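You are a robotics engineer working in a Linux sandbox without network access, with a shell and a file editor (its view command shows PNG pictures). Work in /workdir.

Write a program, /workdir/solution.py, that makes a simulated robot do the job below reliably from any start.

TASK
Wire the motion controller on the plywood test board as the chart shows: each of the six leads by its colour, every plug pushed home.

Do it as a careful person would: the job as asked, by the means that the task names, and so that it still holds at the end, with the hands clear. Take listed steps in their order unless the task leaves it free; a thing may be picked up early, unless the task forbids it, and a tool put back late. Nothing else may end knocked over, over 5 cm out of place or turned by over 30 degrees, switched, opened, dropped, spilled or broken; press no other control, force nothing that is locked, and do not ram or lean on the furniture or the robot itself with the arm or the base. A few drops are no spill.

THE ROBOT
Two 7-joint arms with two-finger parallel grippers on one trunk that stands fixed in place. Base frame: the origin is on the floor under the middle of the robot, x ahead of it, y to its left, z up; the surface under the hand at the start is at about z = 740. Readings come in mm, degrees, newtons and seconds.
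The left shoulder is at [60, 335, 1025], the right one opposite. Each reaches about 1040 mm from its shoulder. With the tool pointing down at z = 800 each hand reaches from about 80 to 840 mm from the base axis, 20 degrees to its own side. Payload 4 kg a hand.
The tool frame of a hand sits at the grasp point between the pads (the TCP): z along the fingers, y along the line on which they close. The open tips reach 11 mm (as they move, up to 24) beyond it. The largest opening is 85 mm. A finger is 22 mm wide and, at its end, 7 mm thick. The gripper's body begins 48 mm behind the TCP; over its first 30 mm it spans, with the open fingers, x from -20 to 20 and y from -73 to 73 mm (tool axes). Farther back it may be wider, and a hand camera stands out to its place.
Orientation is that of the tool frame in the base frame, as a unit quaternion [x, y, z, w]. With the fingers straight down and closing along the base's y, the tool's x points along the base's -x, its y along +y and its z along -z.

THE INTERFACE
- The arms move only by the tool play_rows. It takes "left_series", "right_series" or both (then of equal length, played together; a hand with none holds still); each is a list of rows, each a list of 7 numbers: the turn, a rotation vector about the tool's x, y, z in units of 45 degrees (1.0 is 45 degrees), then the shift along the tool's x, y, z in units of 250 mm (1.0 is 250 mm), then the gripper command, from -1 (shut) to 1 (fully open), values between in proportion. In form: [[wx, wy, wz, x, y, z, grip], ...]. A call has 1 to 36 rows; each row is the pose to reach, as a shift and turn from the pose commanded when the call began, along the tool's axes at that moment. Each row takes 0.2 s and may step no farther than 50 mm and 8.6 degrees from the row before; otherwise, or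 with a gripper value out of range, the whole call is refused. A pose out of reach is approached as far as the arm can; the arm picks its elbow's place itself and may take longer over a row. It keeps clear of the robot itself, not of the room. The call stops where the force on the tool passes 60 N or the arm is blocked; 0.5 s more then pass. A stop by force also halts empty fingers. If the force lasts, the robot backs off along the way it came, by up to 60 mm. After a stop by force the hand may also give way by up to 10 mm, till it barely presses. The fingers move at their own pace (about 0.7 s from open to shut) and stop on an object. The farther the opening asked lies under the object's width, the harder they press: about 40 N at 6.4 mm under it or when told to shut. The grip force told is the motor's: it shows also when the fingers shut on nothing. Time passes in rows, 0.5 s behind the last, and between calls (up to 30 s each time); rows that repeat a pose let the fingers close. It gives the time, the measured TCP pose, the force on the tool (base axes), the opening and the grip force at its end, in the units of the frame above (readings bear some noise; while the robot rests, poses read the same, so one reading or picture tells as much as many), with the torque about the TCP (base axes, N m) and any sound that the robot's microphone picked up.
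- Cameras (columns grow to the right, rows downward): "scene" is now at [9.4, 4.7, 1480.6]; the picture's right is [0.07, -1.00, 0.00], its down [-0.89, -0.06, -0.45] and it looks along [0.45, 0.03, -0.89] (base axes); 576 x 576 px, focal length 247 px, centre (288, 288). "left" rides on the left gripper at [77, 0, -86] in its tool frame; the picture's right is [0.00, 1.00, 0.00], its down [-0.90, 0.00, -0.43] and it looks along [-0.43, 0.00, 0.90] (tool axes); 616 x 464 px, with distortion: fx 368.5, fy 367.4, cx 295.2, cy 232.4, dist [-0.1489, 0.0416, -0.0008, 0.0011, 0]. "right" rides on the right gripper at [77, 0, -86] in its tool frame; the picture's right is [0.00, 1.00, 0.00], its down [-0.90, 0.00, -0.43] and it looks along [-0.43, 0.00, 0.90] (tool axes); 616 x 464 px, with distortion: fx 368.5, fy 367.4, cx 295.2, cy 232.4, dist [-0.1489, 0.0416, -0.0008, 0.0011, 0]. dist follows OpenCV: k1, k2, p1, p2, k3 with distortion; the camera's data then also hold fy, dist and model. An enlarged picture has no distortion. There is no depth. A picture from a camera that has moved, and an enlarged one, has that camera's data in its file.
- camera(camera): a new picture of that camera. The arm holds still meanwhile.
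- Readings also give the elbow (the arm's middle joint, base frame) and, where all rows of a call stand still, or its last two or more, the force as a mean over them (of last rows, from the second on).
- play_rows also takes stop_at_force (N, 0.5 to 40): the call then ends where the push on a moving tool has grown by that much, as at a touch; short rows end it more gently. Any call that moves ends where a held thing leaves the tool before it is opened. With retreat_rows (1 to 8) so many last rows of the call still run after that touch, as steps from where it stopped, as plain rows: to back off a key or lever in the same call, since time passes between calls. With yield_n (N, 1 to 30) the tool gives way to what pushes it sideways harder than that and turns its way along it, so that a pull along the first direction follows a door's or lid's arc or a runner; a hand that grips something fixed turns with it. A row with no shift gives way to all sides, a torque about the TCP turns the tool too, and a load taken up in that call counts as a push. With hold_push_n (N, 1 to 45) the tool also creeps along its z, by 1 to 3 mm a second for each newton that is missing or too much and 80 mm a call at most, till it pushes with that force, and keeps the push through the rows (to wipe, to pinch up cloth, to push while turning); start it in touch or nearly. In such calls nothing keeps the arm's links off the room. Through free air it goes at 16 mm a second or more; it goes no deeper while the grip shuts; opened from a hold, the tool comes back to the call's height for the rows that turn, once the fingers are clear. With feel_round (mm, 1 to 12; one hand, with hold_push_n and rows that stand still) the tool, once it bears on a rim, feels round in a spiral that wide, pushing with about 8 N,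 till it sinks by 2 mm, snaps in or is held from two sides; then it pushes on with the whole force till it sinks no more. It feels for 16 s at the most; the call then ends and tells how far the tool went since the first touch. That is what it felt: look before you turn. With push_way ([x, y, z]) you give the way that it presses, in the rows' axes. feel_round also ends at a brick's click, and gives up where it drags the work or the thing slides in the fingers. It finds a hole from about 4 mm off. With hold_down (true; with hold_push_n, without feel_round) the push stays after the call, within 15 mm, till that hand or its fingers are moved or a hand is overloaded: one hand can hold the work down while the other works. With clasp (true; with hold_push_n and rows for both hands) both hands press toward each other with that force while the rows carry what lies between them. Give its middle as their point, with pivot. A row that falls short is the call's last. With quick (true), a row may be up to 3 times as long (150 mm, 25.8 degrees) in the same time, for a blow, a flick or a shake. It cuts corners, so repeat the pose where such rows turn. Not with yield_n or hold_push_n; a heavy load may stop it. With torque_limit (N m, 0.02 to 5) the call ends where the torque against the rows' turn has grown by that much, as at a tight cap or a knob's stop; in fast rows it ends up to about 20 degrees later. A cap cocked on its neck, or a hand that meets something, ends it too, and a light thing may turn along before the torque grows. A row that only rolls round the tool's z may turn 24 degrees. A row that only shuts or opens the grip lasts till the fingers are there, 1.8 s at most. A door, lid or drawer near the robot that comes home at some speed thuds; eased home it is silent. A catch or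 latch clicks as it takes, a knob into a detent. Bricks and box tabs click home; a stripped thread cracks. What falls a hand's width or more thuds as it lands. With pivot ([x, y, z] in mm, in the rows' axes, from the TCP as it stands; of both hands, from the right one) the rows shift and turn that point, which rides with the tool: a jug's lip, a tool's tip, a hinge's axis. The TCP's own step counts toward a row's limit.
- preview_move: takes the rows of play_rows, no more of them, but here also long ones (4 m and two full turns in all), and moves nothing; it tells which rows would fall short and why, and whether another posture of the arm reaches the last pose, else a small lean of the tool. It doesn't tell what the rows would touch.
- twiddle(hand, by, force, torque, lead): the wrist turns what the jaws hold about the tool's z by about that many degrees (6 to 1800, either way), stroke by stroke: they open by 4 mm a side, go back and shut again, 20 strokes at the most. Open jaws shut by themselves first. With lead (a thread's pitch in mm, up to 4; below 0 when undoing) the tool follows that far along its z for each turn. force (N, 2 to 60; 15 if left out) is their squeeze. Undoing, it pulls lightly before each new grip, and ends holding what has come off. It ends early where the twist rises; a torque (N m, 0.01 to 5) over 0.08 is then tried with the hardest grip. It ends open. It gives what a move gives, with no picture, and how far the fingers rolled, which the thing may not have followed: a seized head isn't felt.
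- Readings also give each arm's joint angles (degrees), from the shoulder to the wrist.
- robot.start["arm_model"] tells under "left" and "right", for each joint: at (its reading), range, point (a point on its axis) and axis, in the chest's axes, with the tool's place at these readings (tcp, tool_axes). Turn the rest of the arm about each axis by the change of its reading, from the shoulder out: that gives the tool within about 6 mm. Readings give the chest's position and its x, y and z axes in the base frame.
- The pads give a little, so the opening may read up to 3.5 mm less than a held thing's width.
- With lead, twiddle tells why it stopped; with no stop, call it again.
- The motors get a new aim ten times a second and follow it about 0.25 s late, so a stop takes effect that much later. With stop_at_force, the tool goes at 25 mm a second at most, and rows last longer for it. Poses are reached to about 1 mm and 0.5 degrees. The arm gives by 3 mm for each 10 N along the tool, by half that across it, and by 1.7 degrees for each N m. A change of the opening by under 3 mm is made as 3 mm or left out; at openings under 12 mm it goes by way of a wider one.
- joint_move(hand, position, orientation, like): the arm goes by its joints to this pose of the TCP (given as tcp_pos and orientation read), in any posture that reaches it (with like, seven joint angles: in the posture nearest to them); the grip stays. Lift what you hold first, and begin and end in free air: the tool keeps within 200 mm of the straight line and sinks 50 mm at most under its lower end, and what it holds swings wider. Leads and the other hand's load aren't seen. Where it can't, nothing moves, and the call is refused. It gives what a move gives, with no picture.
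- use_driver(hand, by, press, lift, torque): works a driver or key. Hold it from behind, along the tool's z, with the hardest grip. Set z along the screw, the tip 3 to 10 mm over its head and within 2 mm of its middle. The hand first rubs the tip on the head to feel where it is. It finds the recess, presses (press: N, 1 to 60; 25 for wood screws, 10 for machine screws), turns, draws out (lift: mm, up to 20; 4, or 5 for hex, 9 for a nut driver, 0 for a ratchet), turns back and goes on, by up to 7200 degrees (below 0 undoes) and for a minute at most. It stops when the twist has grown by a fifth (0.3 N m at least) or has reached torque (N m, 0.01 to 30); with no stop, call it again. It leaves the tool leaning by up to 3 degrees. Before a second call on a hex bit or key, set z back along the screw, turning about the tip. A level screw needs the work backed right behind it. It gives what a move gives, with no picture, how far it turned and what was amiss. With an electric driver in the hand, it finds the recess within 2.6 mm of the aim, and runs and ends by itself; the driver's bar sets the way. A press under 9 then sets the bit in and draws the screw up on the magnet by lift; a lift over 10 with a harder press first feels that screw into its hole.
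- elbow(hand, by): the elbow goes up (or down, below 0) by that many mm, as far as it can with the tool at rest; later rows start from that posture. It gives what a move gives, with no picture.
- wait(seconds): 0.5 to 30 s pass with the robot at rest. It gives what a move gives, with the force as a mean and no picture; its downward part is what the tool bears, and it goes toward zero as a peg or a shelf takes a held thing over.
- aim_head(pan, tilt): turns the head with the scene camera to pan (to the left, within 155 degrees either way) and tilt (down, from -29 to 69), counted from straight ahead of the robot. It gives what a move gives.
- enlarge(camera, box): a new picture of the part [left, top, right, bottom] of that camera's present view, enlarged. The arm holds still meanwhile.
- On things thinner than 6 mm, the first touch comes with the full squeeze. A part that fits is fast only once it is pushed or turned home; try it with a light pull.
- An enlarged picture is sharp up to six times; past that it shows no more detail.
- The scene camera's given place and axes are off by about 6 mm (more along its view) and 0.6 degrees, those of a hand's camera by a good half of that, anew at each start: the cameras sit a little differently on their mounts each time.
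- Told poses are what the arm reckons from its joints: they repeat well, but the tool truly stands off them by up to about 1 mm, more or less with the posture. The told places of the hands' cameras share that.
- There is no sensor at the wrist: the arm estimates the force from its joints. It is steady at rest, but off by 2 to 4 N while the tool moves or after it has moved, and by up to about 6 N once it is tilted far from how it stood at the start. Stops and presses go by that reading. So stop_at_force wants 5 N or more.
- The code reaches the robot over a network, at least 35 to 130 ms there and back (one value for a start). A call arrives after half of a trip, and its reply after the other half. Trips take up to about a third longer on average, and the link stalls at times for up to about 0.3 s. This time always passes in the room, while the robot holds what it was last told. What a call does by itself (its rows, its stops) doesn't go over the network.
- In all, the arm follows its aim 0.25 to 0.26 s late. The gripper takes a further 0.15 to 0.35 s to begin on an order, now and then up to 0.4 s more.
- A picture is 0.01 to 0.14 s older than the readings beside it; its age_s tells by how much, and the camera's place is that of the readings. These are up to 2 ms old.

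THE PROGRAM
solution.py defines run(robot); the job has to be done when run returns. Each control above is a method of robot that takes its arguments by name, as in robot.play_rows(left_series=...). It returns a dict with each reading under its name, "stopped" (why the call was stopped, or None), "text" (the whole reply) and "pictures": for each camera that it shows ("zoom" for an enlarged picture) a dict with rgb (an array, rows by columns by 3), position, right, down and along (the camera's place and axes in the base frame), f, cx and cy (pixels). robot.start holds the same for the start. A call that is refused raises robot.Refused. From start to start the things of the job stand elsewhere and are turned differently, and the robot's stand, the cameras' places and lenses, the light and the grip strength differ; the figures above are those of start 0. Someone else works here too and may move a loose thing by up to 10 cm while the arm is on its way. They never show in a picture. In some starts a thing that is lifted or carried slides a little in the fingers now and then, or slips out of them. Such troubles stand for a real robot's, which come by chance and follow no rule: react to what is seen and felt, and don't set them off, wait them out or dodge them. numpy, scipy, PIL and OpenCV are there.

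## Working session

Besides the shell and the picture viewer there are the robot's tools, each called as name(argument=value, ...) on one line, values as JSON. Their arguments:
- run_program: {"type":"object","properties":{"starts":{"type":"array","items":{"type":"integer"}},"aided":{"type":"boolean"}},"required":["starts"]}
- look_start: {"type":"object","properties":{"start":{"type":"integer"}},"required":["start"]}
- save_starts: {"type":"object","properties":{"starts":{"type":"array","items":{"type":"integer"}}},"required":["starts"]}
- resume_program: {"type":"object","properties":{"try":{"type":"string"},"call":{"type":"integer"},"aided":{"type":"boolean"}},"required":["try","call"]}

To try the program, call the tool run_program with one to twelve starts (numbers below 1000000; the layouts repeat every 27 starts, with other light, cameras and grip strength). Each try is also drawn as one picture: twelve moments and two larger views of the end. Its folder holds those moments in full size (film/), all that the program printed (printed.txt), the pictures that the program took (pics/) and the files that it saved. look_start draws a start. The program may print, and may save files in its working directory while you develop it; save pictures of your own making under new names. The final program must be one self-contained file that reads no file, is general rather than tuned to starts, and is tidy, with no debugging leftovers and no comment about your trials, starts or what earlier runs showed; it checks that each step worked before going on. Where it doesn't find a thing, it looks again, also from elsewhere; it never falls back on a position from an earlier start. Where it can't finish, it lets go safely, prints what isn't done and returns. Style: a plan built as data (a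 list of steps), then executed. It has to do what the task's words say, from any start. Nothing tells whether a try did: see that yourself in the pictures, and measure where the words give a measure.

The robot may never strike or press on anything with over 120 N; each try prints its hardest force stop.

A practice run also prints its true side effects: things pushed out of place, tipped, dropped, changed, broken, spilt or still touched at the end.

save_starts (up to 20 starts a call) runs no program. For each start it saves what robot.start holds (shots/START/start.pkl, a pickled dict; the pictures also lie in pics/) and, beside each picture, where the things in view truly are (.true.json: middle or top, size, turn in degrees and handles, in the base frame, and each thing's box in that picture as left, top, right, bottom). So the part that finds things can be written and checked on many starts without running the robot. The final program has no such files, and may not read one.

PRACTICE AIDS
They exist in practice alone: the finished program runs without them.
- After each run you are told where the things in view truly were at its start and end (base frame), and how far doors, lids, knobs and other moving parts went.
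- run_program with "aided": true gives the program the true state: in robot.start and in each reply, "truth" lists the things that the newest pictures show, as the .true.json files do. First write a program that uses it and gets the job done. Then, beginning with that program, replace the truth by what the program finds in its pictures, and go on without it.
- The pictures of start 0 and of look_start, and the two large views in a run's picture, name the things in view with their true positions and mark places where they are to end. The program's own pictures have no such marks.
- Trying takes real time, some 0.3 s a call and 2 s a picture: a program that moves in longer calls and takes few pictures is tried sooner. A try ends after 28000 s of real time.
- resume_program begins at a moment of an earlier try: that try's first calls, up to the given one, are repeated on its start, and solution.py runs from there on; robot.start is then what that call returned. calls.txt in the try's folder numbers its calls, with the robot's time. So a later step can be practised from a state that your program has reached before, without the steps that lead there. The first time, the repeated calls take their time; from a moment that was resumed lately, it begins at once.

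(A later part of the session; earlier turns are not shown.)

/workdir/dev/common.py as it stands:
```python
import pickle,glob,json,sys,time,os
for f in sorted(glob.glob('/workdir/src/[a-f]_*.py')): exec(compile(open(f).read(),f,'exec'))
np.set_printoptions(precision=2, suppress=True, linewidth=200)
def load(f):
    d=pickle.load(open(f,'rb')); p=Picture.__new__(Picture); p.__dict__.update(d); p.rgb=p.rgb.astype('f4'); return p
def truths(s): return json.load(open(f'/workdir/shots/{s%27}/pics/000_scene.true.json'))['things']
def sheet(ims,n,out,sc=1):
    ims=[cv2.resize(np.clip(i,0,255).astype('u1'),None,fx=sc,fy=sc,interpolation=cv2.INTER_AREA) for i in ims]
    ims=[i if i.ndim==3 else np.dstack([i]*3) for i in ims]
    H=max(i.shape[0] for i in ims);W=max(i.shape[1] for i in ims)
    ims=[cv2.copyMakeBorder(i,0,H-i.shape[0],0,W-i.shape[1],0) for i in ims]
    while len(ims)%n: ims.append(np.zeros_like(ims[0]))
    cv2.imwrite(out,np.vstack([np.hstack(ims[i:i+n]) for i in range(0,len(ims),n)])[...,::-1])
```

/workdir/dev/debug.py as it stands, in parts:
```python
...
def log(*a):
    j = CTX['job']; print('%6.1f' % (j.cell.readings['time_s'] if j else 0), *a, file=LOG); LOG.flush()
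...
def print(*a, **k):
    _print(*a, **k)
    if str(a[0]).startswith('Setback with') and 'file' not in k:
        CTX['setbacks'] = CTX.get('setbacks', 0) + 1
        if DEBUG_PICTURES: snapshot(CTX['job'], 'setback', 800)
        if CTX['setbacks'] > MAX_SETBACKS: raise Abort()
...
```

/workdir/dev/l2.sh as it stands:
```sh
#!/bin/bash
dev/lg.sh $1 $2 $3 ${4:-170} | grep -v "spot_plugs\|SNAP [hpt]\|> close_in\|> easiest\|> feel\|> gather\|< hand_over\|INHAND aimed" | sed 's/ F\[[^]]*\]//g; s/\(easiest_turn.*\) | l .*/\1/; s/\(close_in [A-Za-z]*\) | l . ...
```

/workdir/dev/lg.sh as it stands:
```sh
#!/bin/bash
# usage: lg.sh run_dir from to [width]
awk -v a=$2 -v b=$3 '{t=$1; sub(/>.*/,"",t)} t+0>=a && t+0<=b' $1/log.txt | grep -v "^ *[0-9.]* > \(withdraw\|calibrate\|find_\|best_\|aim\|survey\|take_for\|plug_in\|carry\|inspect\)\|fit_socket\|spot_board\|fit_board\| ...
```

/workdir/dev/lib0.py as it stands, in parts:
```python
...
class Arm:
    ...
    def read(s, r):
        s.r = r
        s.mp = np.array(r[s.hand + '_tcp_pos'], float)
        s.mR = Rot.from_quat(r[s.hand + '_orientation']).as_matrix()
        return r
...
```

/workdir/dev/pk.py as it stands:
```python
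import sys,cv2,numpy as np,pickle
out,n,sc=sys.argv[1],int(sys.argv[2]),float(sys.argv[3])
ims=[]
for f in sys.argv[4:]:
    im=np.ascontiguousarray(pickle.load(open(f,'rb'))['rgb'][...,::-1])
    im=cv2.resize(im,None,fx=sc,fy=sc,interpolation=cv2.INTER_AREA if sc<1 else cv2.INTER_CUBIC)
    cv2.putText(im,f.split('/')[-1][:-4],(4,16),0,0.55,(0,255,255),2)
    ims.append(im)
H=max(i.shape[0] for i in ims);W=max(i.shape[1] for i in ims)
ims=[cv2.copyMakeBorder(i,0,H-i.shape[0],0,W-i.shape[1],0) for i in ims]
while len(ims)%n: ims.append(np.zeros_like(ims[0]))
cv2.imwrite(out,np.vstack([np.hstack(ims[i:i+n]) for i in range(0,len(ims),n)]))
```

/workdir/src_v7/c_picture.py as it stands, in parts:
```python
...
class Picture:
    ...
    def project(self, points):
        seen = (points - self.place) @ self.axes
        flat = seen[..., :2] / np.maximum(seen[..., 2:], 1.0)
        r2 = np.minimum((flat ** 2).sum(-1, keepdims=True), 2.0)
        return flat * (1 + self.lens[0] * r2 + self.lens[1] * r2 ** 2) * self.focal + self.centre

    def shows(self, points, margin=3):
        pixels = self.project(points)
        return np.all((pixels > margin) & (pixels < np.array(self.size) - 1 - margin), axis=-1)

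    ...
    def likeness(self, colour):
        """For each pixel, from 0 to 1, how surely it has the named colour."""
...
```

```bash
cd /workdir && cat > dev/q1.py <<'E'
exec(open('/workdir/dev/common.py').read())
ims=[]
for n in (104,108):
    p=load(glob.glob(f'runs/023_start46/p{n:03d}*')[0])
    T=[t for t in p.truth if 'plug' in t['name']]
    logs=np.log(cv2.GaussianBlur(p.rgb,(0,0),0.8)+3)-p.table_colour
    for t in T:
        c=np.array(t['centre'])
        if not p.shows(c): continue
        u,v=np.round(p.project(c)).astype(int)
        l=logs[v-1:v+2,u-1:u+2].reshape(-1,3).mean(0)
        print(n,t['name'],c,(u,v),p.rgb[v,u],'tint',l[[0,2]]-l[1],'bright %.2f'%l.mean())
        if t['name'].startswith('yellow'):
            ims.append(cv2.resize(p.rgb[max(0,v-40):v+40,max(0,u-40):u+40],None,fx=5,fy=5,interpolation=cv2.INTER_CUBIC))
    print(np.exp(p.table_colour))
    ims.append(p.rgb)
sheet(ims,3,'out/a.png')
E
python3 dev/q1.py
```

```text
104 green plug [695. 265. 747.] (np.int64(277), np.int64(186)) [27. 63. 44.] tint [-0.48 -0.44] bright -0.99
104 green plug [733. 253. 747.] (np.int64(296), np.int64(159)) [25. 65. 39.] tint [-0.62 -0.58] bright -1.16
104 yellow plug [498. 191. 746.] (np.int64(317), np.int64(363)) [89. 92. 78.] tint [ 0.17 -0.35] bright -0.50
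104 yellow plug [536. 203. 746.] (np.int64(311), np.int64(325)) [90. 85. 57.] tint [ 0.23 -0.51] bright -0.58
[128.22 156.24 180.22]
108 red plug [ 579. -287.  747.] (np.int64(106), np.int64(122)) [65. 31. 36.] tint [ 0.76 -0.01] bright -1.07
108 red plug [ 618. -282.  747.] (np.int64(96), np.int64(91)) [70. 27. 30.] tint [ 1.   -0.02] bright -1.25
108 blue plug [ 416. -263.  747.] (np.int64(106), np.int64(266)) [ 91. 107. 124.] tint [0.02 0.02] bright -0.39
108 blue plug [ 455. -252.  747.] (np.int64(88), np.int64(228)) [ 81.  98. 115.] tint [-0.    0.03] bright -0.51
[128.22 156.24 180.22]
```

View /workdir/out/a.png

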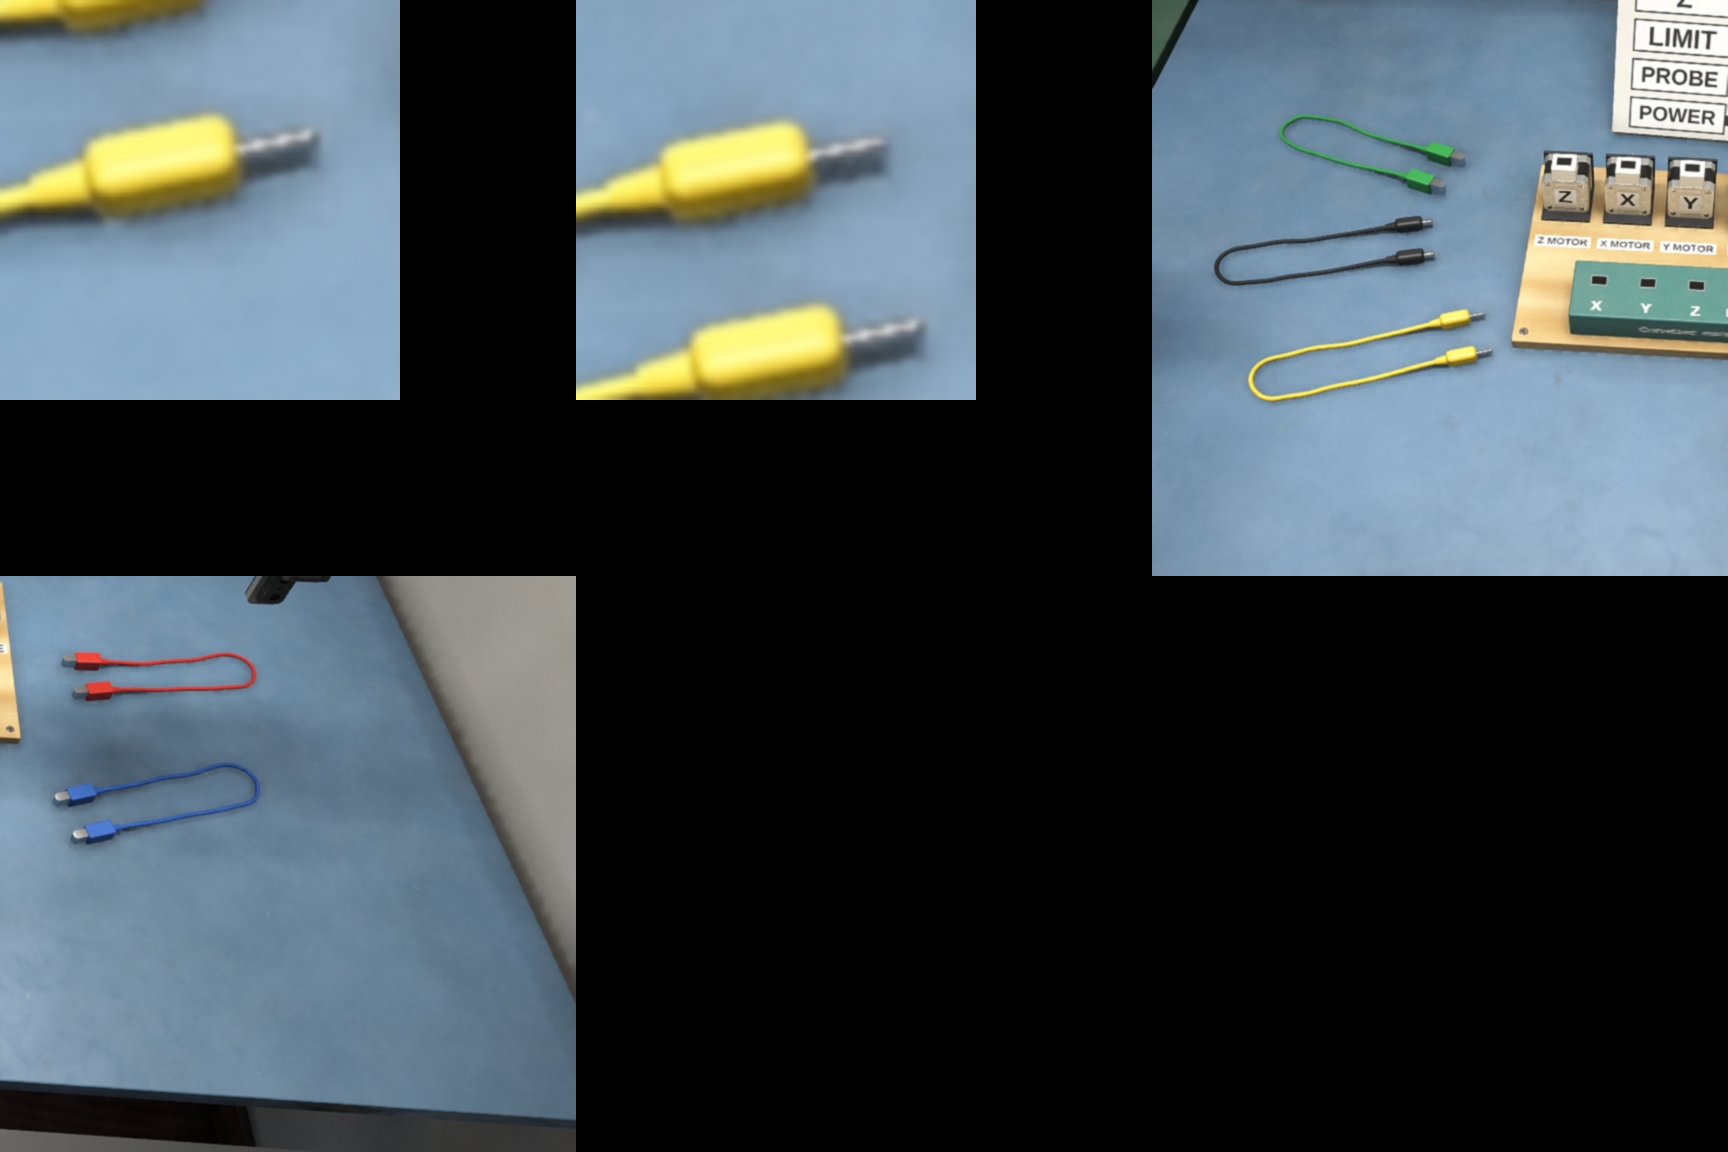

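```bash
cd /workdir && cat > dev/q1.py <<'E'
exec(open('/workdir/dev/common.py').read())
p=load(glob.glob(f'runs/023_start46/p104*')[0])
logs=np.log(cv2.GaussianBlur(p.rgb,(0,0),0.8)+3)-p.table_colour
L=p.likeness('yellow')
for v in range(346,368):
    u=310; l=logs[v,u]; print(v,p.rgb[v,u],l[[0,2]]-l[1],'%.2f %.2f'%(l.mean(),L[v,u]))
for (u,v) in ((420,250),(390,320),(500,345),(385,270)):
    l=logs[v,u]; print('wood',p.rgb[v,u],l[[0,2]]-l[1],'%.2f %.2f'%(l.mean(),L[v,u]))
E
python3 dev/q1.py; ls runs | awk -F_ '{print $1}' | uniq -c | tr '\n' ' '; df -h /workdir | tail -1
```

```text
346 [141. 159. 159.] [ 0.09 -0.18] 0.05 0.00
347 [170. 179. 140.] [ 0.15 -0.39] 0.12 0.00
348 [223. 224. 139.] [ 0.19 -0.59] 0.22 0.00
349 [250. 247. 131.] [ 0.21 -0.73] 0.27 0.03
350 [254. 250. 126.] [ 0.21 -0.8 ] 0.28 0.24
351 [254. 250. 127.] [ 0.21 -0.8 ] 0.29 0.26
352 [254. 250. 131.] [ 0.21 -0.77] 0.30 0.16
353 [254. 250. 138.] [ 0.21 -0.72] 0.31 0.00
354 [254. 252. 149.] [ 0.21 -0.68] 0.33 0.00
355 [255. 251. 149.] [ 0.22 -0.7 ] 0.32 0.00
356 [254. 242. 125.] [ 0.25 -0.81] 0.25 0.29
357 [247. 226.  93.] [ 0.28 -0.99] 0.13 0.94
358 [227. 199.  65.] [ 0.32 -1.18] -0.05 1.00
359 [188. 161.  43.] [ 0.34 -1.37] -0.30 1.00
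360 [140. 117.  23.] [ 0.36 -1.49] -0.57 1.00
361 [121. 103.  27.] [ 0.35 -1.35] -0.67 1.00
362 [117. 102.  39.] [ 0.32 -1.04] -0.64 1.00
363 [108.  99.  52.] [ 0.28 -0.72] -0.58 0.02
364 [94. 93. 70.] [ 0.2  -0.42] -0.52 0.00
365 [ 91. 100.  98.] [ 0.12 -0.18] -0.42 0.00
366 [ 99. 115. 128.] [ 0.06 -0.06] -0.29 0.00
367 [105. 126. 145.] [ 0.02 -0.02] -0.20 0.00
wood [252. 226. 165.] [ 0.3  -0.45] 0.33 0.00
wood [239. 199. 130.] [ 0.38 -0.56] 0.20 0.00
wood [218. 180. 122.] [ 0.38 -0.52] 0.12 0.00
wood [255. 234. 176.] [ 0.28 -0.43] 0.37 0.00
      1 003       1 004       1 005       1 006       1 007       2 008       2 009       2 010       4 011       2 012       2 013       6 014       8 015       1 016       8 017      10 018       1 019      10 020       4 021       4 022      10 023 /dev/vda        252G   17G   65G  21% /
```

```bash
cd /workdir && cat > dev/q2.py <<'E'
exec(open('/workdir/dev/common.py').read())
from PIL import Image
rows=[]
for d in sorted(glob.glob('shots/*'),key=lambda s:int(s.split('/')[1])):
    s=int(d.split('/')[1]); out=[]
    for cam in ('scene','left','right'):
        im=np.array(Image.open(f'{d}/pics/000_{cam}.png').convert('RGB')).astype(float)
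        px=im.reshape(-1,3); b=np.log((px[:,2]+3)/(px[:,0]+3)); m=(b>0.15)&(px.sum(1)>90)
        t=np.median(px[m],axis=0); out.append(t)
    rows.append((s,out))
    if len(sys.argv)<2 or s>=int(sys.argv[1]): print(s,*['%s %.2f %.2f |'%(t.astype(int),np.log(t[0]/t[1]),np.log(t[2]/t[1])) for t in out])
E
python3 dev/q2.py | head -30
```

```text
0 [ 79 101 123] -0.25 0.20 | [ 65  86 103] -0.28 0.18 | [ 68  90 110] -0.28 0.20 |
1 [ 62  83 101] -0.29 0.20 | [ 69  89 107] -0.25 0.18 | [ 70  93 116] -0.28 0.22 |
2 [ 79  99 110] -0.23 0.11 | [ 74  94 108] -0.24 0.14 | [ 86  99 108] -0.14 0.09 |
3 [76 90 99] -0.17 0.10 | [ 73  94 104] -0.25 0.10 | [ 81  95 104] -0.16 0.09 |
4 [102 122 134] -0.18 0.09 | [ 86 102 109] -0.17 0.07 | [ 82  99 108] -0.19 0.09 |
5 [ 84 107 123] -0.24 0.14 | [ 90 110 125] -0.20 0.13 | [ 83 106 123] -0.24 0.15 |
6 [ 73  92 110] -0.23 0.18 | [ 81 101 118] -0.22 0.16 | [ 75  93 109] -0.22 0.16 |
7 [ 77 100 115] -0.26 0.14 | [ 81 100 109] -0.21 0.09 | [ 79  99 114] -0.23 0.14 |
8 [ 71  91 108] -0.25 0.17 | [ 70  94 113] -0.29 0.18 | [ 84 101 115] -0.18 0.13 |
9 [ 82 105 123] -0.25 0.16 | [ 78  94 108] -0.19 0.14 | [ 75  93 107] -0.22 0.14 |
10 [ 89 103 112] -0.15 0.08 | [ 89 103 112] -0.15 0.08 | [ 83  98 108] -0.17 0.10 |
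11 [ 82 100 110] -0.20 0.10 | [73 88 95] -0.19 0.08 | [69 84 91] -0.20 0.08 |
12 [ 69  89 111] -0.25 0.22 | [ 78  95 113] -0.20 0.17 | [ 69  92 115] -0.29 0.22 |
13 [73 90 97] -0.21 0.07 | [ 85 104 115] -0.20 0.10 | [ 76  96 106] -0.23 0.10 |
14 [102 127 150] -0.22 0.17 | [ 88 110 130] -0.22 0.17 | [ 78 105 128] -0.30 0.20 |
15 [ 82 100 118] -0.20 0.17 | [ 78  94 112] -0.19 0.18 | [ 88 107 126] -0.20 0.16 |
16 [ 98 125 150] -0.24 0.18 | [ 89 116 143] -0.26 0.21 | [ 93 116 137] -0.22 0.17 |
17 [ 74  96 116] -0.26 0.19 | [ 76  89 104] -0.16 0.16 | [ 77  90 100] -0.16 0.11 |
18 [ 86 102 116] -0.17 0.13 | [ 79  95 109] -0.18 0.14 | [ 74  89 100] -0.18 0.12 |
19 [ 84 101 116] -0.18 0.14 | [ 82 101 119] -0.21 0.16 | [57 69 82] -0.19 0.17 |
20 [62 81 99] -0.27 0.20 | [ 92 116 142] -0.23 0.20 | [ 68  87 107] -0.25 0.21 |
21 [ 71  92 106] -0.26 0.14 | [ 70  91 104] -0.26 0.13 | [ 87 108 120] -0.22 0.11 |
22 [67 85 96] -0.24 0.12 | [ 73  91 103] -0.22 0.12 | [ 70  89 103] -0.24 0.15 |
23 [ 90 112 129] -0.22 0.14 | [ 88 106 121] -0.19 0.13 | [ 82  99 112] -0.19 0.12 |
24 [ 86 102 111] -0.17 0.08 | [ 81 102 113] -0.23 0.10 | [75 91 99] -0.19 0.08 |
25 [ 77  93 104] -0.19 0.11 | [ 81  96 108] -0.17 0.12 | [ 79  96 109] -0.19 0.13 |
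26 [ 75  90 102] -0.18 0.13 | [ 78  96 112] -0.21 0.15 | [72 84 94] -0.15 0.11 |
```

save_starts(starts=[46,100,101,102,103,104,105,106,107,108,109,110,111,112,113,114,115,116,117,118])

```text
shots/46: start.pkl, pics/000_scene.true.json, pics/000_right.true.json, pics/000_left.true.json
shots/100: start.pkl, pics/000_scene.true.json, pics/000_right.true.json, pics/000_left.true.json
shots/101: start.pkl, pics/000_scene.true.json, pics/000_right.true.json, pics/000_left.true.json
shots/102: start.pkl, pics/000_scene.true.json, pics/000_right.true.json, pics/000_left.true.json
shots/103: start.pkl, pics/000_scene.true.json, pics/000_right.true.json, pics/000_left.true.json
shots/104: start.pkl, pics/000_scene.true.json, pics/000_right.true.json, pics/000_left.true.json
shots/105: start.pkl, pics/000_scene.true.json, pics/000_right.true.json, pics/000_left.true.json
shots/106: start.pkl, pics/000_scene.true.json, pics/000_right.true.json, pics/000_left.true.json
shots/107: start.pkl, pics/000_scene.true.json, pics/000_right.true.json, pics/000_left.true.json
shots/108: start.pkl, pics/000_scene.true.json, pics/000_right.true.json, pics/000_left.true.json
shots/109: start.pkl, pics/000_scene.true.json, pics/000_right.true.json, pics/000_left.true.json
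shots/110: start.pkl, pics/000_scene.true.json, pics/000_right.true.json, pics/000_left.true.json
shots/111: start.pkl, pics/000_scene.true.json, pics/000_right.true.json, pics/000_left.true.json
shots/112: start.pkl, pics/000_scene.true.json, pics/000_right.true.json, pics/000_left.true.json
shots/113: start.pkl, pics/000_scene.true.json, pics/000_right.true.json, pics/000_left.true.json
shots/114: start.pkl, pics/000_scene.true.json, pics/000_right.true.json, pics/000_left.true.json
shots/115: start.pkl, pics/000_scene.true.json, pics/000_right.true.json, pics/000_left.true.json
shots/116: start.pkl, pics/000_scene.true.json, pics/000_right.true.json, pics/000_left.true.json
shots/117: start.pkl, pics/000_scene.true.json, pics/000_right.true.json, pics/000_left.true.json
shots/118: start.pkl, pics/000_scene.true.json, pics/000_right.true.json, pics/000_left.true.json
```

save_starts(starts=[119,120,121,122,123,124,125,126,127,128,129,130,131,132,133,134,135,136,137,138])

```text
shots/119: start.pkl, pics/000_scene.true.json, pics/000_right.true.json, pics/000_left.true.json
shots/120: start.pkl, pics/000_scene.true.json, pics/000_right.true.json, pics/000_left.true.json
shots/121: start.pkl, pics/000_scene.true.json, pics/000_right.true.json, pics/000_left.true.json
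shots/122: start.pkl, pics/000_scene.true.json, pics/000_right.true.json, pics/000_left.true.json
shots/123: start.pkl, pics/000_scene.true.json, pics/000_right.true.json, pics/000_left.true.json
shots/124: start.pkl, pics/000_scene.true.json, pics/000_right.true.json, pics/000_left.true.json
shots/125: start.pkl, pics/000_scene.true.json, pics/000_right.true.json, pics/000_left.true.json
shots/126: start.pkl, pics/000_scene.true.json, pics/000_right.true.json, pics/000_left.true.json
shots/127: start.pkl, pics/000_scene.true.json, pics/000_right.true.json, pics/000_left.true.json
shots/128: start.pkl, pics/000_scene.true.json, pics/000_right.true.json, pics/000_left.true.json
shots/129: start.pkl, pics/000_scene.true.json, pics/000_right.true.json, pics/000_left.true.json
shots/130: start.pkl, pics/000_scene.true.json, pics/000_right.true.json, pics/000_left.true.json
shots/131: start.pkl, pics/000_scene.true.json, pics/000_right.true.json, pics/000_left.true.json
shots/132: start.pkl, pics/000_scene.true.json, pics/000_right.true.json, pics/000_left.true.json
shots/133: start.pkl, pics/000_scene.true.json, pics/000_right.true.json, pics/000_left.true.json
shots/134: start.pkl, pics/000_scene.true.json, pics/000_right.true.json, pics/000_left.true.json
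shots/135: start.pkl, pics/000_scene.true.json, pics/000_right.true.json, pics/000_left.true.json
shots/136: start.pkl, pics/000_scene.true.json, pics/000_right.true.json, pics/000_left.true.json
shots/137: start.pkl, pics/000_scene.true.json, pics/000_right.true.json, pics/000_left.true.json
shots/138: start.pkl, pics/000_scene.true.json, pics/000_right.true.json, pics/000_left.true.json
```

save_starts(starts=[139,140,141,142,143,144,145,146,147,148,149,150,151,152,153,154,155,156,157,158])

```text
shots/139: start.pkl, pics/000_scene.true.json, pics/000_right.true.json, pics/000_left.true.json
shots/140: start.pkl, pics/000_scene.true.json, pics/000_right.true.json, pics/000_left.true.json
shots/141: start.pkl, pics/000_scene.true.json, pics/000_right.true.json, pics/000_left.true.json
shots/142: start.pkl, pics/000_scene.true.json, pics/000_right.true.json, pics/000_left.true.json
shots/143: start.pkl, pics/000_scene.true.json, pics/000_right.true.json, pics/000_left.true.json
shots/144: start.pkl, pics/000_scene.true.json, pics/000_right.true.json, pics/000_left.true.json
shots/145: start.pkl, pics/000_scene.true.json, pics/000_right.true.json, pics/000_left.true.json
shots/146: start.pkl, pics/000_scene.true.json, pics/000_right.true.json, pics/000_left.true.json
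shots/147: start.pkl, pics/000_scene.true.json, pics/000_right.true.json, pics/000_left.true.json
shots/148: start.pkl, pics/000_scene.true.json, pics/000_right.true.json, pics/000_left.true.json
shots/149: start.pkl, pics/000_scene.true.json, pics/000_right.true.json, pics/000_left.true.json
shots/150: start.pkl, pics/000_scene.true.json, pics/000_right.true.json, pics/000_left.true.json
shots/151: start.pkl, pics/000_scene.true.json, pics/000_right.true.json, pics/000_left.true.json
shots/152: start.pkl, pics/000_scene.true.json, pics/000_right.true.json, pics/000_left.true.json
shots/153: start.pkl, pics/000_scene.true.json, pics/000_right.true.json, pics/000_left.true.json
shots/154: start.pkl, pics/000_scene.true.json, pics/000_right.true.json, pics/000_left.true.json
shots/155: start.pkl, pics/000_scene.true.json, pics/000_right.true.json, pics/000_left.true.json
shots/156: start.pkl, pics/000_scene.true.json, pics/000_right.true.json, pics/000_left.true.json
shots/157: start.pkl, pics/000_scene.true.json, pics/000_right.true.json, pics/000_left.true.json
shots/158: start.pkl, pics/000_scene.true.json, pics/000_right.true.json, pics/000_left.true.json
```

save_starts(starts=[159,160,161,162,163,164,165,166,167,168,169,170,171,172,173,174,175,176,177,178])

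```text
shots/159: start.pkl, pics/000_scene.true.json, pics/000_right.true.json, pics/000_left.true.json
shots/160: start.pkl, pics/000_scene.true.json, pics/000_right.true.json, pics/000_left.true.json
shots/161: start.pkl, pics/000_scene.true.json, pics/000_right.true.json, pics/000_left.true.json
shots/162: start.pkl, pics/000_scene.true.json, pics/000_right.true.json, pics/000_left.true.json
shots/163: start.pkl, pics/000_scene.true.json, pics/000_right.true.json, pics/000_left.true.json
shots/164: start.pkl, pics/000_scene.true.json, pics/000_right.true.json, pics/000_left.true.json
shots/165: start.pkl, pics/000_scene.true.json, pics/000_right.true.json, pics/000_left.true.json
shots/166: start.pkl, pics/000_scene.true.json, pics/000_right.true.json, pics/000_left.true.json
shots/167: start.pkl, pics/000_scene.true.json, pics/000_right.true.json, pics/000_left.true.json
shots/168: start.pkl, pics/000_scene.true.json, pics/000_right.true.json, pics/000_left.true.json
shots/169: start.pkl, pics/000_scene.true.json, pics/000_right.true.json, pics/000_left.true.json
shots/170: start.pkl, pics/000_scene.true.json, pics/000_right.true.json, pics/000_left.true.json
shots/171: start.pkl, pics/000_scene.true.json, pics/000_right.true.json, pics/000_left.true.json
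shots/172: start.pkl, pics/000_scene.true.json, pics/000_right.true.json, pics/000_left.true.json
shots/173: start.pkl, pics/000_scene.true.json, pics/000_right.true.json, pics/000_left.true.json
shots/174: start.pkl, pics/000_scene.true.json, pics/000_right.true.json, pics/000_left.true.json
shots/175: start.pkl, pics/000_scene.true.json, pics/000_right.true.json, pics/000_left.true.json
shots/176: start.pkl, pics/000_scene.true.json, pics/000_right.true.json, pics/000_left.true.json
shots/177: start.pkl, pics/000_scene.true.json, pics/000_right.true.json, pics/000_left.true.json
shots/178: start.pkl, pics/000_scene.true.json, pics/000_right.true.json, pics/000_left.true.json
```

save_starts(starts=[179,180,181,182,183,184,185,186,187,188,189,190,191,192,193,194,195,196,197,198])

```text
shots/179: start.pkl, pics/000_scene.true.json, pics/000_right.true.json, pics/000_left.true.json
shots/180: start.pkl, pics/000_scene.true.json, pics/000_right.true.json, pics/000_left.true.json
shots/181: start.pkl, pics/000_scene.true.json, pics/000_right.true.json, pics/000_left.true.json
shots/182: start.pkl, pics/000_scene.true.json, pics/000_right.true.json, pics/000_left.true.json
shots/183: start.pkl, pics/000_scene.true.json, pics/000_right.true.json, pics/000_left.true.json
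shots/184: start.pkl, pics/000_scene.true.json, pics/000_right.true.json, pics/000_left.true.json
shots/185: start.pkl, pics/000_scene.true.json, pics/000_right.true.json, pics/000_left.true.json
shots/186: start.pkl, pics/000_scene.true.json, pics/000_right.true.json, pics/000_left.true.json
shots/187: start.pkl, pics/000_scene.true.json, pics/000_right.true.json, pics/000_left.true.json
shots/188: start.pkl, pics/000_scene.true.json, pics/000_right.true.json, pics/000_left.true.json
shots/189: start.pkl, pics/000_scene.true.json, pics/000_right.true.json, pics/000_left.true.json
shots/190: start.pkl, pics/000_scene.true.json, pics/000_right.true.json, pics/000_left.true.json
shots/191: start.pkl, pics/000_scene.true.json, pics/000_right.true.json, pics/000_left.true.json
shots/192: start.pkl, pics/000_scene.true.json, pics/000_right.true.json, pics/000_left.true.json
shots/193: start.pkl, pics/000_scene.true.json, pics/000_right.true.json, pics/000_left.true.json
shots/194: start.pkl, pics/000_scene.true.json, pics/000_right.true.json, pics/000_left.true.json
shots/195: start.pkl, pics/000_scene.true.json, pics/000_right.true.json, pics/000_left.true.json
shots/196: start.pkl, pics/000_scene.true.json, pics/000_right.true.json, pics/000_left.true.json
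shots/197: start.pkl, pics/000_scene.true.json, pics/000_right.true.json, pics/000_left.true.json
shots/198: start.pkl, pics/000_scene.true.json, pics/000_right.true.json, pics/000_left.true.json
```

```bash
cd /workdir && cat > dev/q2.py <<'E'
exec(open('/workdir/dev/common.py').read())
from PIL import Image
rows={}
for d in sorted(glob.glob('shots/*'),key=lambda s:int(s.split('/')[1])):
    s=int(d.split('/')[1]); out=[]
    for cam in ('scene','left','right'):
        im=np.array(Image.open(f'{d}/pics/000_{cam}.png').convert('RGB')).astype(np.float32)
        px=im.reshape(-1,3); b=np.log((px[:,2]+3)/(px[:,0]+3)); m=(b>0.1)&(px.sum(1)>90)
        t=np.median(px[m],axis=0)
        g=im.mean(2); n=np.median(np.abs(g-cv2.blur(g,(3,3))).ravel()[m])*1.48
        lap=np.abs(cv2.Laplacian(cv2.GaussianBlur(g,(0,0),0.6),cv2.CV_32F)); lap2=np.abs(cv2.Laplacian(cv2.GaussianBlur(g,(0,0),2),cv2.CV_32F))
        out.append([t[1],np.log(t[0]/t[1]),np.log(t[2]/t[1]),n/t[1]*100,np.percentile(lap,99.5)/np.percentile(lap2,99.5)])
    rows[s]=np.array(out)
S=np.array(list(rows)); A=np.array(list(rows.values()))
for k,name in enumerate(['bright','rg','bg','noise','sharp']):
    for c,cam in enumerate(('scene','left','right')):
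        o=np.argsort(A[:,c,k]); f=lambda ii:' '.join('%d:%.2f'%(S[i],A[i,c,k]) for i in ii)
        print(name,cam,'LOW',f(o[:4]),'| med %.2f | HIGH'%np.median(A[:,c,k]),f(o[::-1][:5]))
print(rows[46])
E
python3 dev/q2.py
```

```text
bright scene LOW 1:78.00 20:79.00 165:80.00 172:82.00 | med 100.00 | HIGH 137:136.00 179:135.00 153:128.00 126:126.00 135:125.00
bright left LOW 122:81.00 171:82.00 138:84.00 172:85.00 | med 101.00 | HIGH 168:151.00 141:130.00 109:130.00 46:130.00 176:127.00
bright right LOW 134:56.00 19:69.00 198:75.00 128:79.00 | med 94.00 | HIGH 109:135.00 176:134.00 184:130.00 107:119.00 46:119.00
rg scene LOW 158:-0.42 178:-0.28 183:-0.28 145:-0.27 | med -0.22 | HIGH 148:-0.11 179:-0.13 113:-0.13 140:-0.14 10:-0.14
rg left LOW 183:-0.32 8:-0.29 180:-0.29 170:-0.28 | med -0.21 | HIGH 145:-0.10 158:-0.12 126:-0.13 118:-0.13 179:-0.14
rg right LOW 109:-0.32 102:-0.30 167:-0.30 14:-0.30 | med -0.22 | HIGH 128:-0.04 113:-0.14 176:-0.14 173:-0.15 2:-0.15
bg scene LOW 113:0.06 139:0.08 117:0.08 10:0.08 | med 0.15 | HIGH 155:0.23 110:0.22 12:0.21 198:0.21 114:0.21
bg left LOW 132:0.07 4:0.08 139:0.08 11:0.08 | med 0.15 | HIGH 155:0.28 110:0.24 183:0.24 107:0.21 16:0.21
bg right LOW 150:0.05 158:0.06 117:0.07 113:0.07 | med 0.14 | HIGH 167:0.22 12:0.22 112:0.22 114:0.22 110:0.22
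noise scene LOW 14:0.66 182:0.74 158:0.75 148:0.75 | med 1.13 | HIGH 1:2.67 149:2.46 123:2.27 143:2.27 101:2.27
noise left LOW 124:0.44 109:0.46 113:0.49 125:0.50 | med 0.96 | HIGH 160:1.91 189:1.88 115:1.87 122:1.83 145:1.79
noise right LOW 190:0.44 184:0.46 167:0.47 2:0.49 | med 1.10 | HIGH 149:2.12 139:2.10 102:2.09 0:2.07 155:2.00
sharp scene LOW 182:6.56 125:6.57 178:6.63 160:6.64 | med 9.30 | HIGH 21:17.33 10:15.69 176:14.29 198:13.64 171:13.27
sharp left LOW 136:3.72 143:3.81 106:3.84 12:3.84 | med 6.80 | HIGH 102:10.62 21:9.95 165:9.76 23:9.69 131:9.58
sharp right LOW 146:3.65 16:3.76 188:3.80 110:3.86 | med 6.64 | HIGH 128:10.95 183:10.81 114:10.71 122:10.24 13:9.95
[[123.    -0.22   0.16   0.98  11.5 ]
 [130.    -0.2    0.13   0.51   9.06]
 [119.    -0.21   0.1    1.2    8.58]]
```

```bash
cd /workdir && python3 - <<'E'
exec(open('/workdir/dev/common.py').read())
from PIL import Image
L=[(137,'scene'),(179,'scene'),(158,'scene'),(168,'left'),(109,'right'),(176,'right'),(134,'right'),(128,'right'),(155,'left')]
sheet([np.array(Image.open(f'shots/{s}/pics/000_{c}.png').convert('RGB')) for s,c in L],3,'out/a.png',0.8)
E
```

```text
(no output)
```

View /workdir/out/a.png

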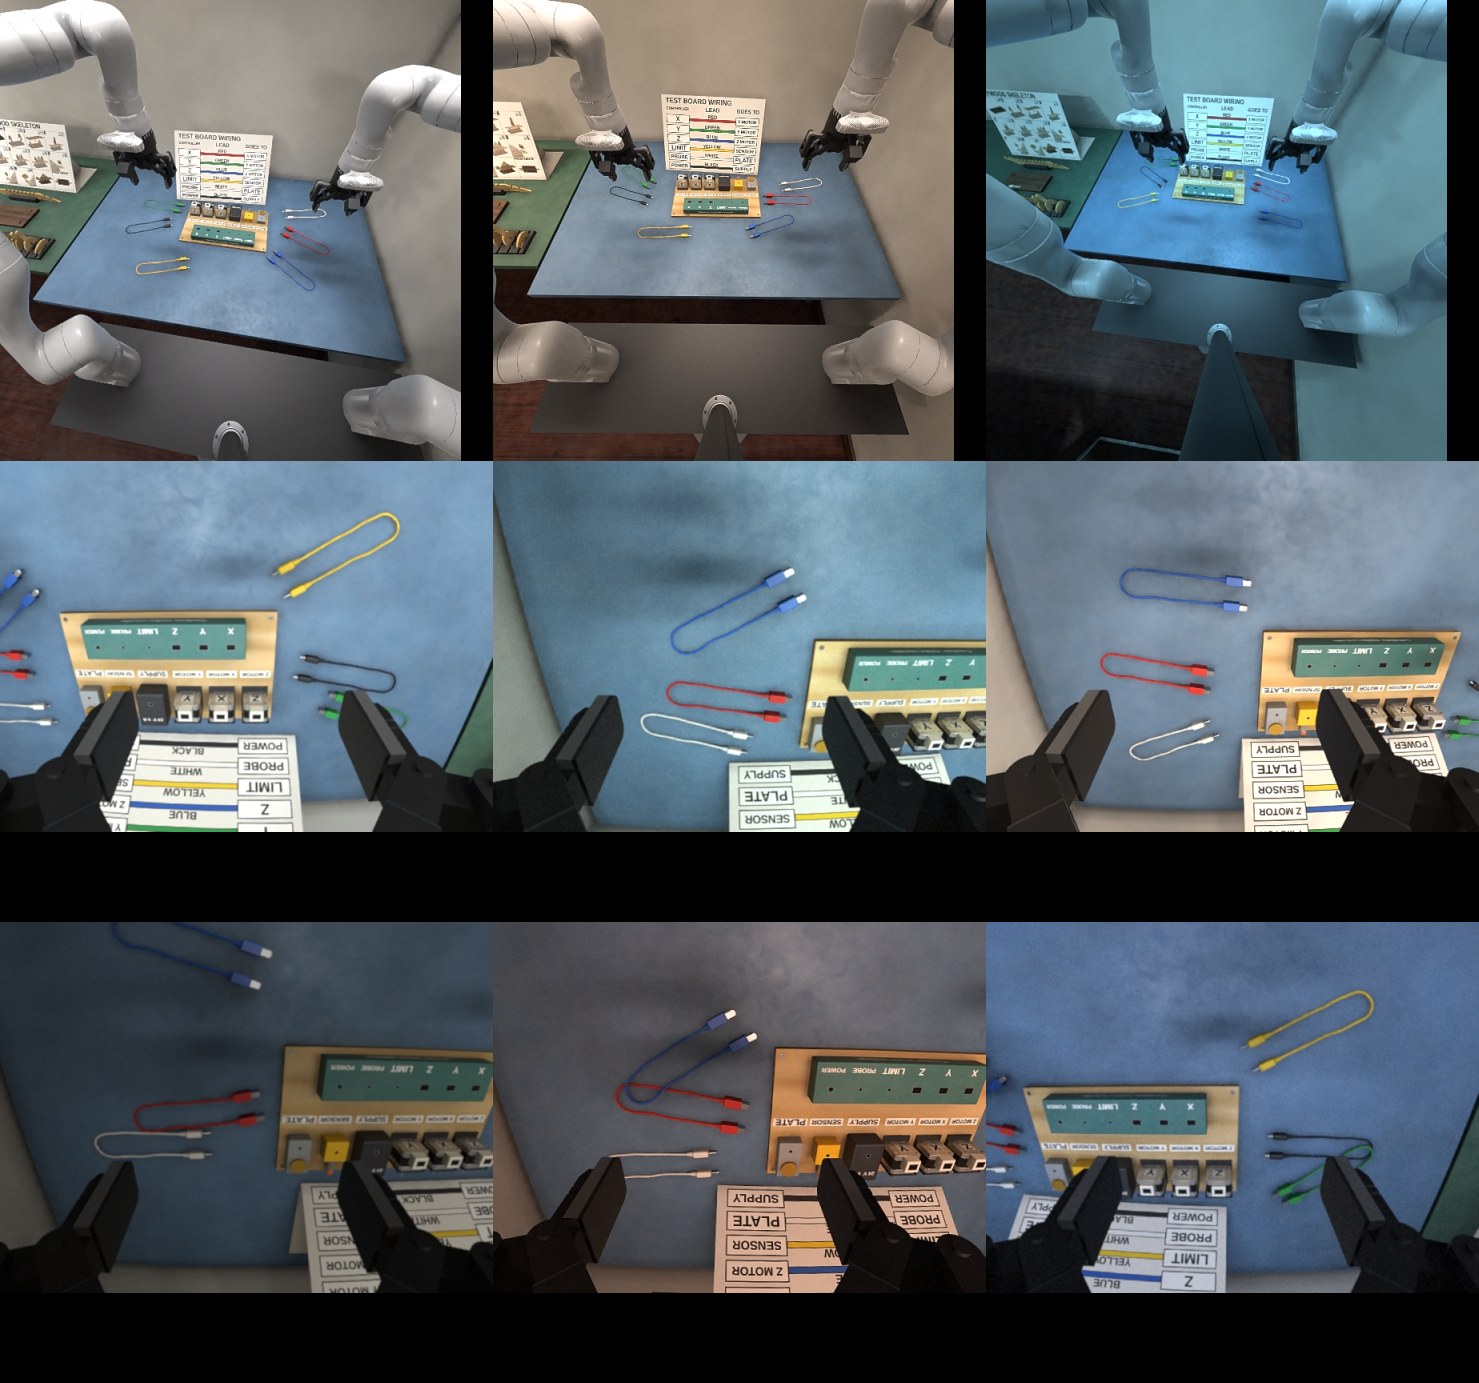

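```bash
cd /workdir && dev/l2.sh runs/023_start21 0 99999 150 | grep -n -i "setback\|TEST\|put_down\|give_up" | head -50
```

```text
25: 310.2 TEST DROP right [ 396. 24. 1099.]
26: 313.5 SETBACK in take_low test drop | l [409 203 988] w50.1 q[-36 17 -39 111 -23 57 -79] | r [396 24 1100] w13.2 q[49 28 -34 79 53
27: 313.5 SNAP setback pic50
49: 504.1 SETBACK in plug_in the yellow plug does not go into LIMIT | l [480 420 1060] w30.0 q[-19 17 -10 84 3 79 -80] | r [543 48 847] w12.9 F
50: 504.1 SNAP setback pic70
96: 957.9 TEST DROP left [656. 52. 872.]
97: 961.1 SETBACK in aim test drop | l [655 51 872] w12.3 q[-4 47 -30 88 -8 24 -126] | r [476 -59 938] w12.9 q[30 22 -24 116 66 39 77]
98: 961.1 SNAP setback pic140
114:1099.6 SETBACK in plug_in the black plug does not go into SUPPLY | l [653 44 852] w12.0 q[2 47 -20 89 -26 23 -112] | r [476 -59 939] w12.9 F[
115:1099.6 SNAP setback pic150
128:1239.7 TEST DROP left [657. 54. 843.]
129:1242.7 SETBACK in aim test drop | l [658 54 844] w0.0 q[14 46 2 89 -57 32 -87] | r [477 -59 939] w13.2 q[26 23 -29 116 68 41 75]
130:1242.7 SNAP setback pic172
137:1301.7 > put_down right
138:1336.2 SNAP setback pic180
139:1336.2 > give_up black
141:1336.2 SETBACK in find_lead the black lead is not to be seen | l [481 420 1060] w85.2 q[-18 17 -9 84 3 80 -80] | r [480 -290 1060] w30.0 F[3 
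142:1336.2 SNAP setback pic189
144:1336.2 SETBACK in find_lead the black lead is not to be seen | l [481 420 1060] w85.2 q[-18 17 -9 84 3 80 -80] | r [480 -290 1060] w30.0 F[3 
145:1336.2 SNAP setback pic198
147:1336.2 SETBACK in find_lead the black lead is not to be seen | l [481 420 1060] w85.2 q[-18 17 -9 84 3 80 -80] | r [480 -290 1060] w30.0 F[3 
148:1336.2 SNAP setback pic207
150:1336.2 SETBACK in find_lead the black lead is not to be seen | l [481 420 1060] w85.2 q[-18 17 -9 84 3 80 -80] | r [480 -290 1060] w30.0 F[3 
151:1336.2 SNAP setback pic216
152:1336.2 > give_up black
192:1785.8 SETBACK in take_low the right hand fell short of [333. 73. 909.] | l [410 133 1105] w14.1 q[23 8 4 88 -13 80 -107] | r [333 -96 1004] 
193:1785.8 SNAP setback pic298
205:1904.3 SETBACK in find_lead the black lead is not to be seen | l [480 420 1060] w30.0 q[-18 17 -8 84 2 79 -80] | r [480 -290 1060] w85.2 F[2 
206:1904.3 SNAP setback pic330
208:1904.3 SETBACK in find_lead the black lead is not to be seen | l [480 420 1060] w30.0 q[-18 17 -8 84 2 79 -80] | r [480 -290 1060] w85.2 F[2 
209:1904.3 SNAP setback pic339
```

```bash
cd /workdir && R=runs/023_start21; python3 dev/pk.py /tmp/a.png 3 0.85 $R/p070* $R/p150* $R/p172* $R/p180* $R/p181* $R/p298*; dev/lg.sh $R 430 505 2>/dev/null | cut -c1-230 | tail -32
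```

```text
 432.6 push 20.0, 'feel_round': 5} ['the right : [4.4, -0.7, -17.6]', 
 440.2 push 20.0, 'pivot': [6.45, 0.0, 32.0]} []
 442.4 push 2} []
 450.0 push 20.0, 'pivot': [6.45, 0.0, 32.0]} []
 452.2 push 2} []
 452.2 > unplug right
 462.7 INHAND aimed right yellow pic69 w 12.9 [-12.9 -0.8 -3.8] lean 35 yaw -91.0 tilt 66
 481.2 push 20.0, 'feel_round': 5} ['the right : [-1.3, -6.7, 0.0]']
 488.9 push 20.0, 'pivot': [6.45, 0.0, 32.0]} []
 491.1 push 2} []
 498.7 push 20.0, 'pivot': [6.45, 0.0, 32.0]} []
 500.9 push 2} []
 500.9 > unplug right
 504.1 SETBACK in plug_in the yellow plug does not go into LIMIT | l [480 420 1060] w30.0 F[2 -1 0] q[-19 17 -10 84 3 79 -80] | r [543 48 847] w12.9 F[2 2 -1] q[42 43 -15 97 70 39 72]
 504.1 SNAP setback pic70
 504.1 > gather yellow
 504.1 > take_out left yellow
```

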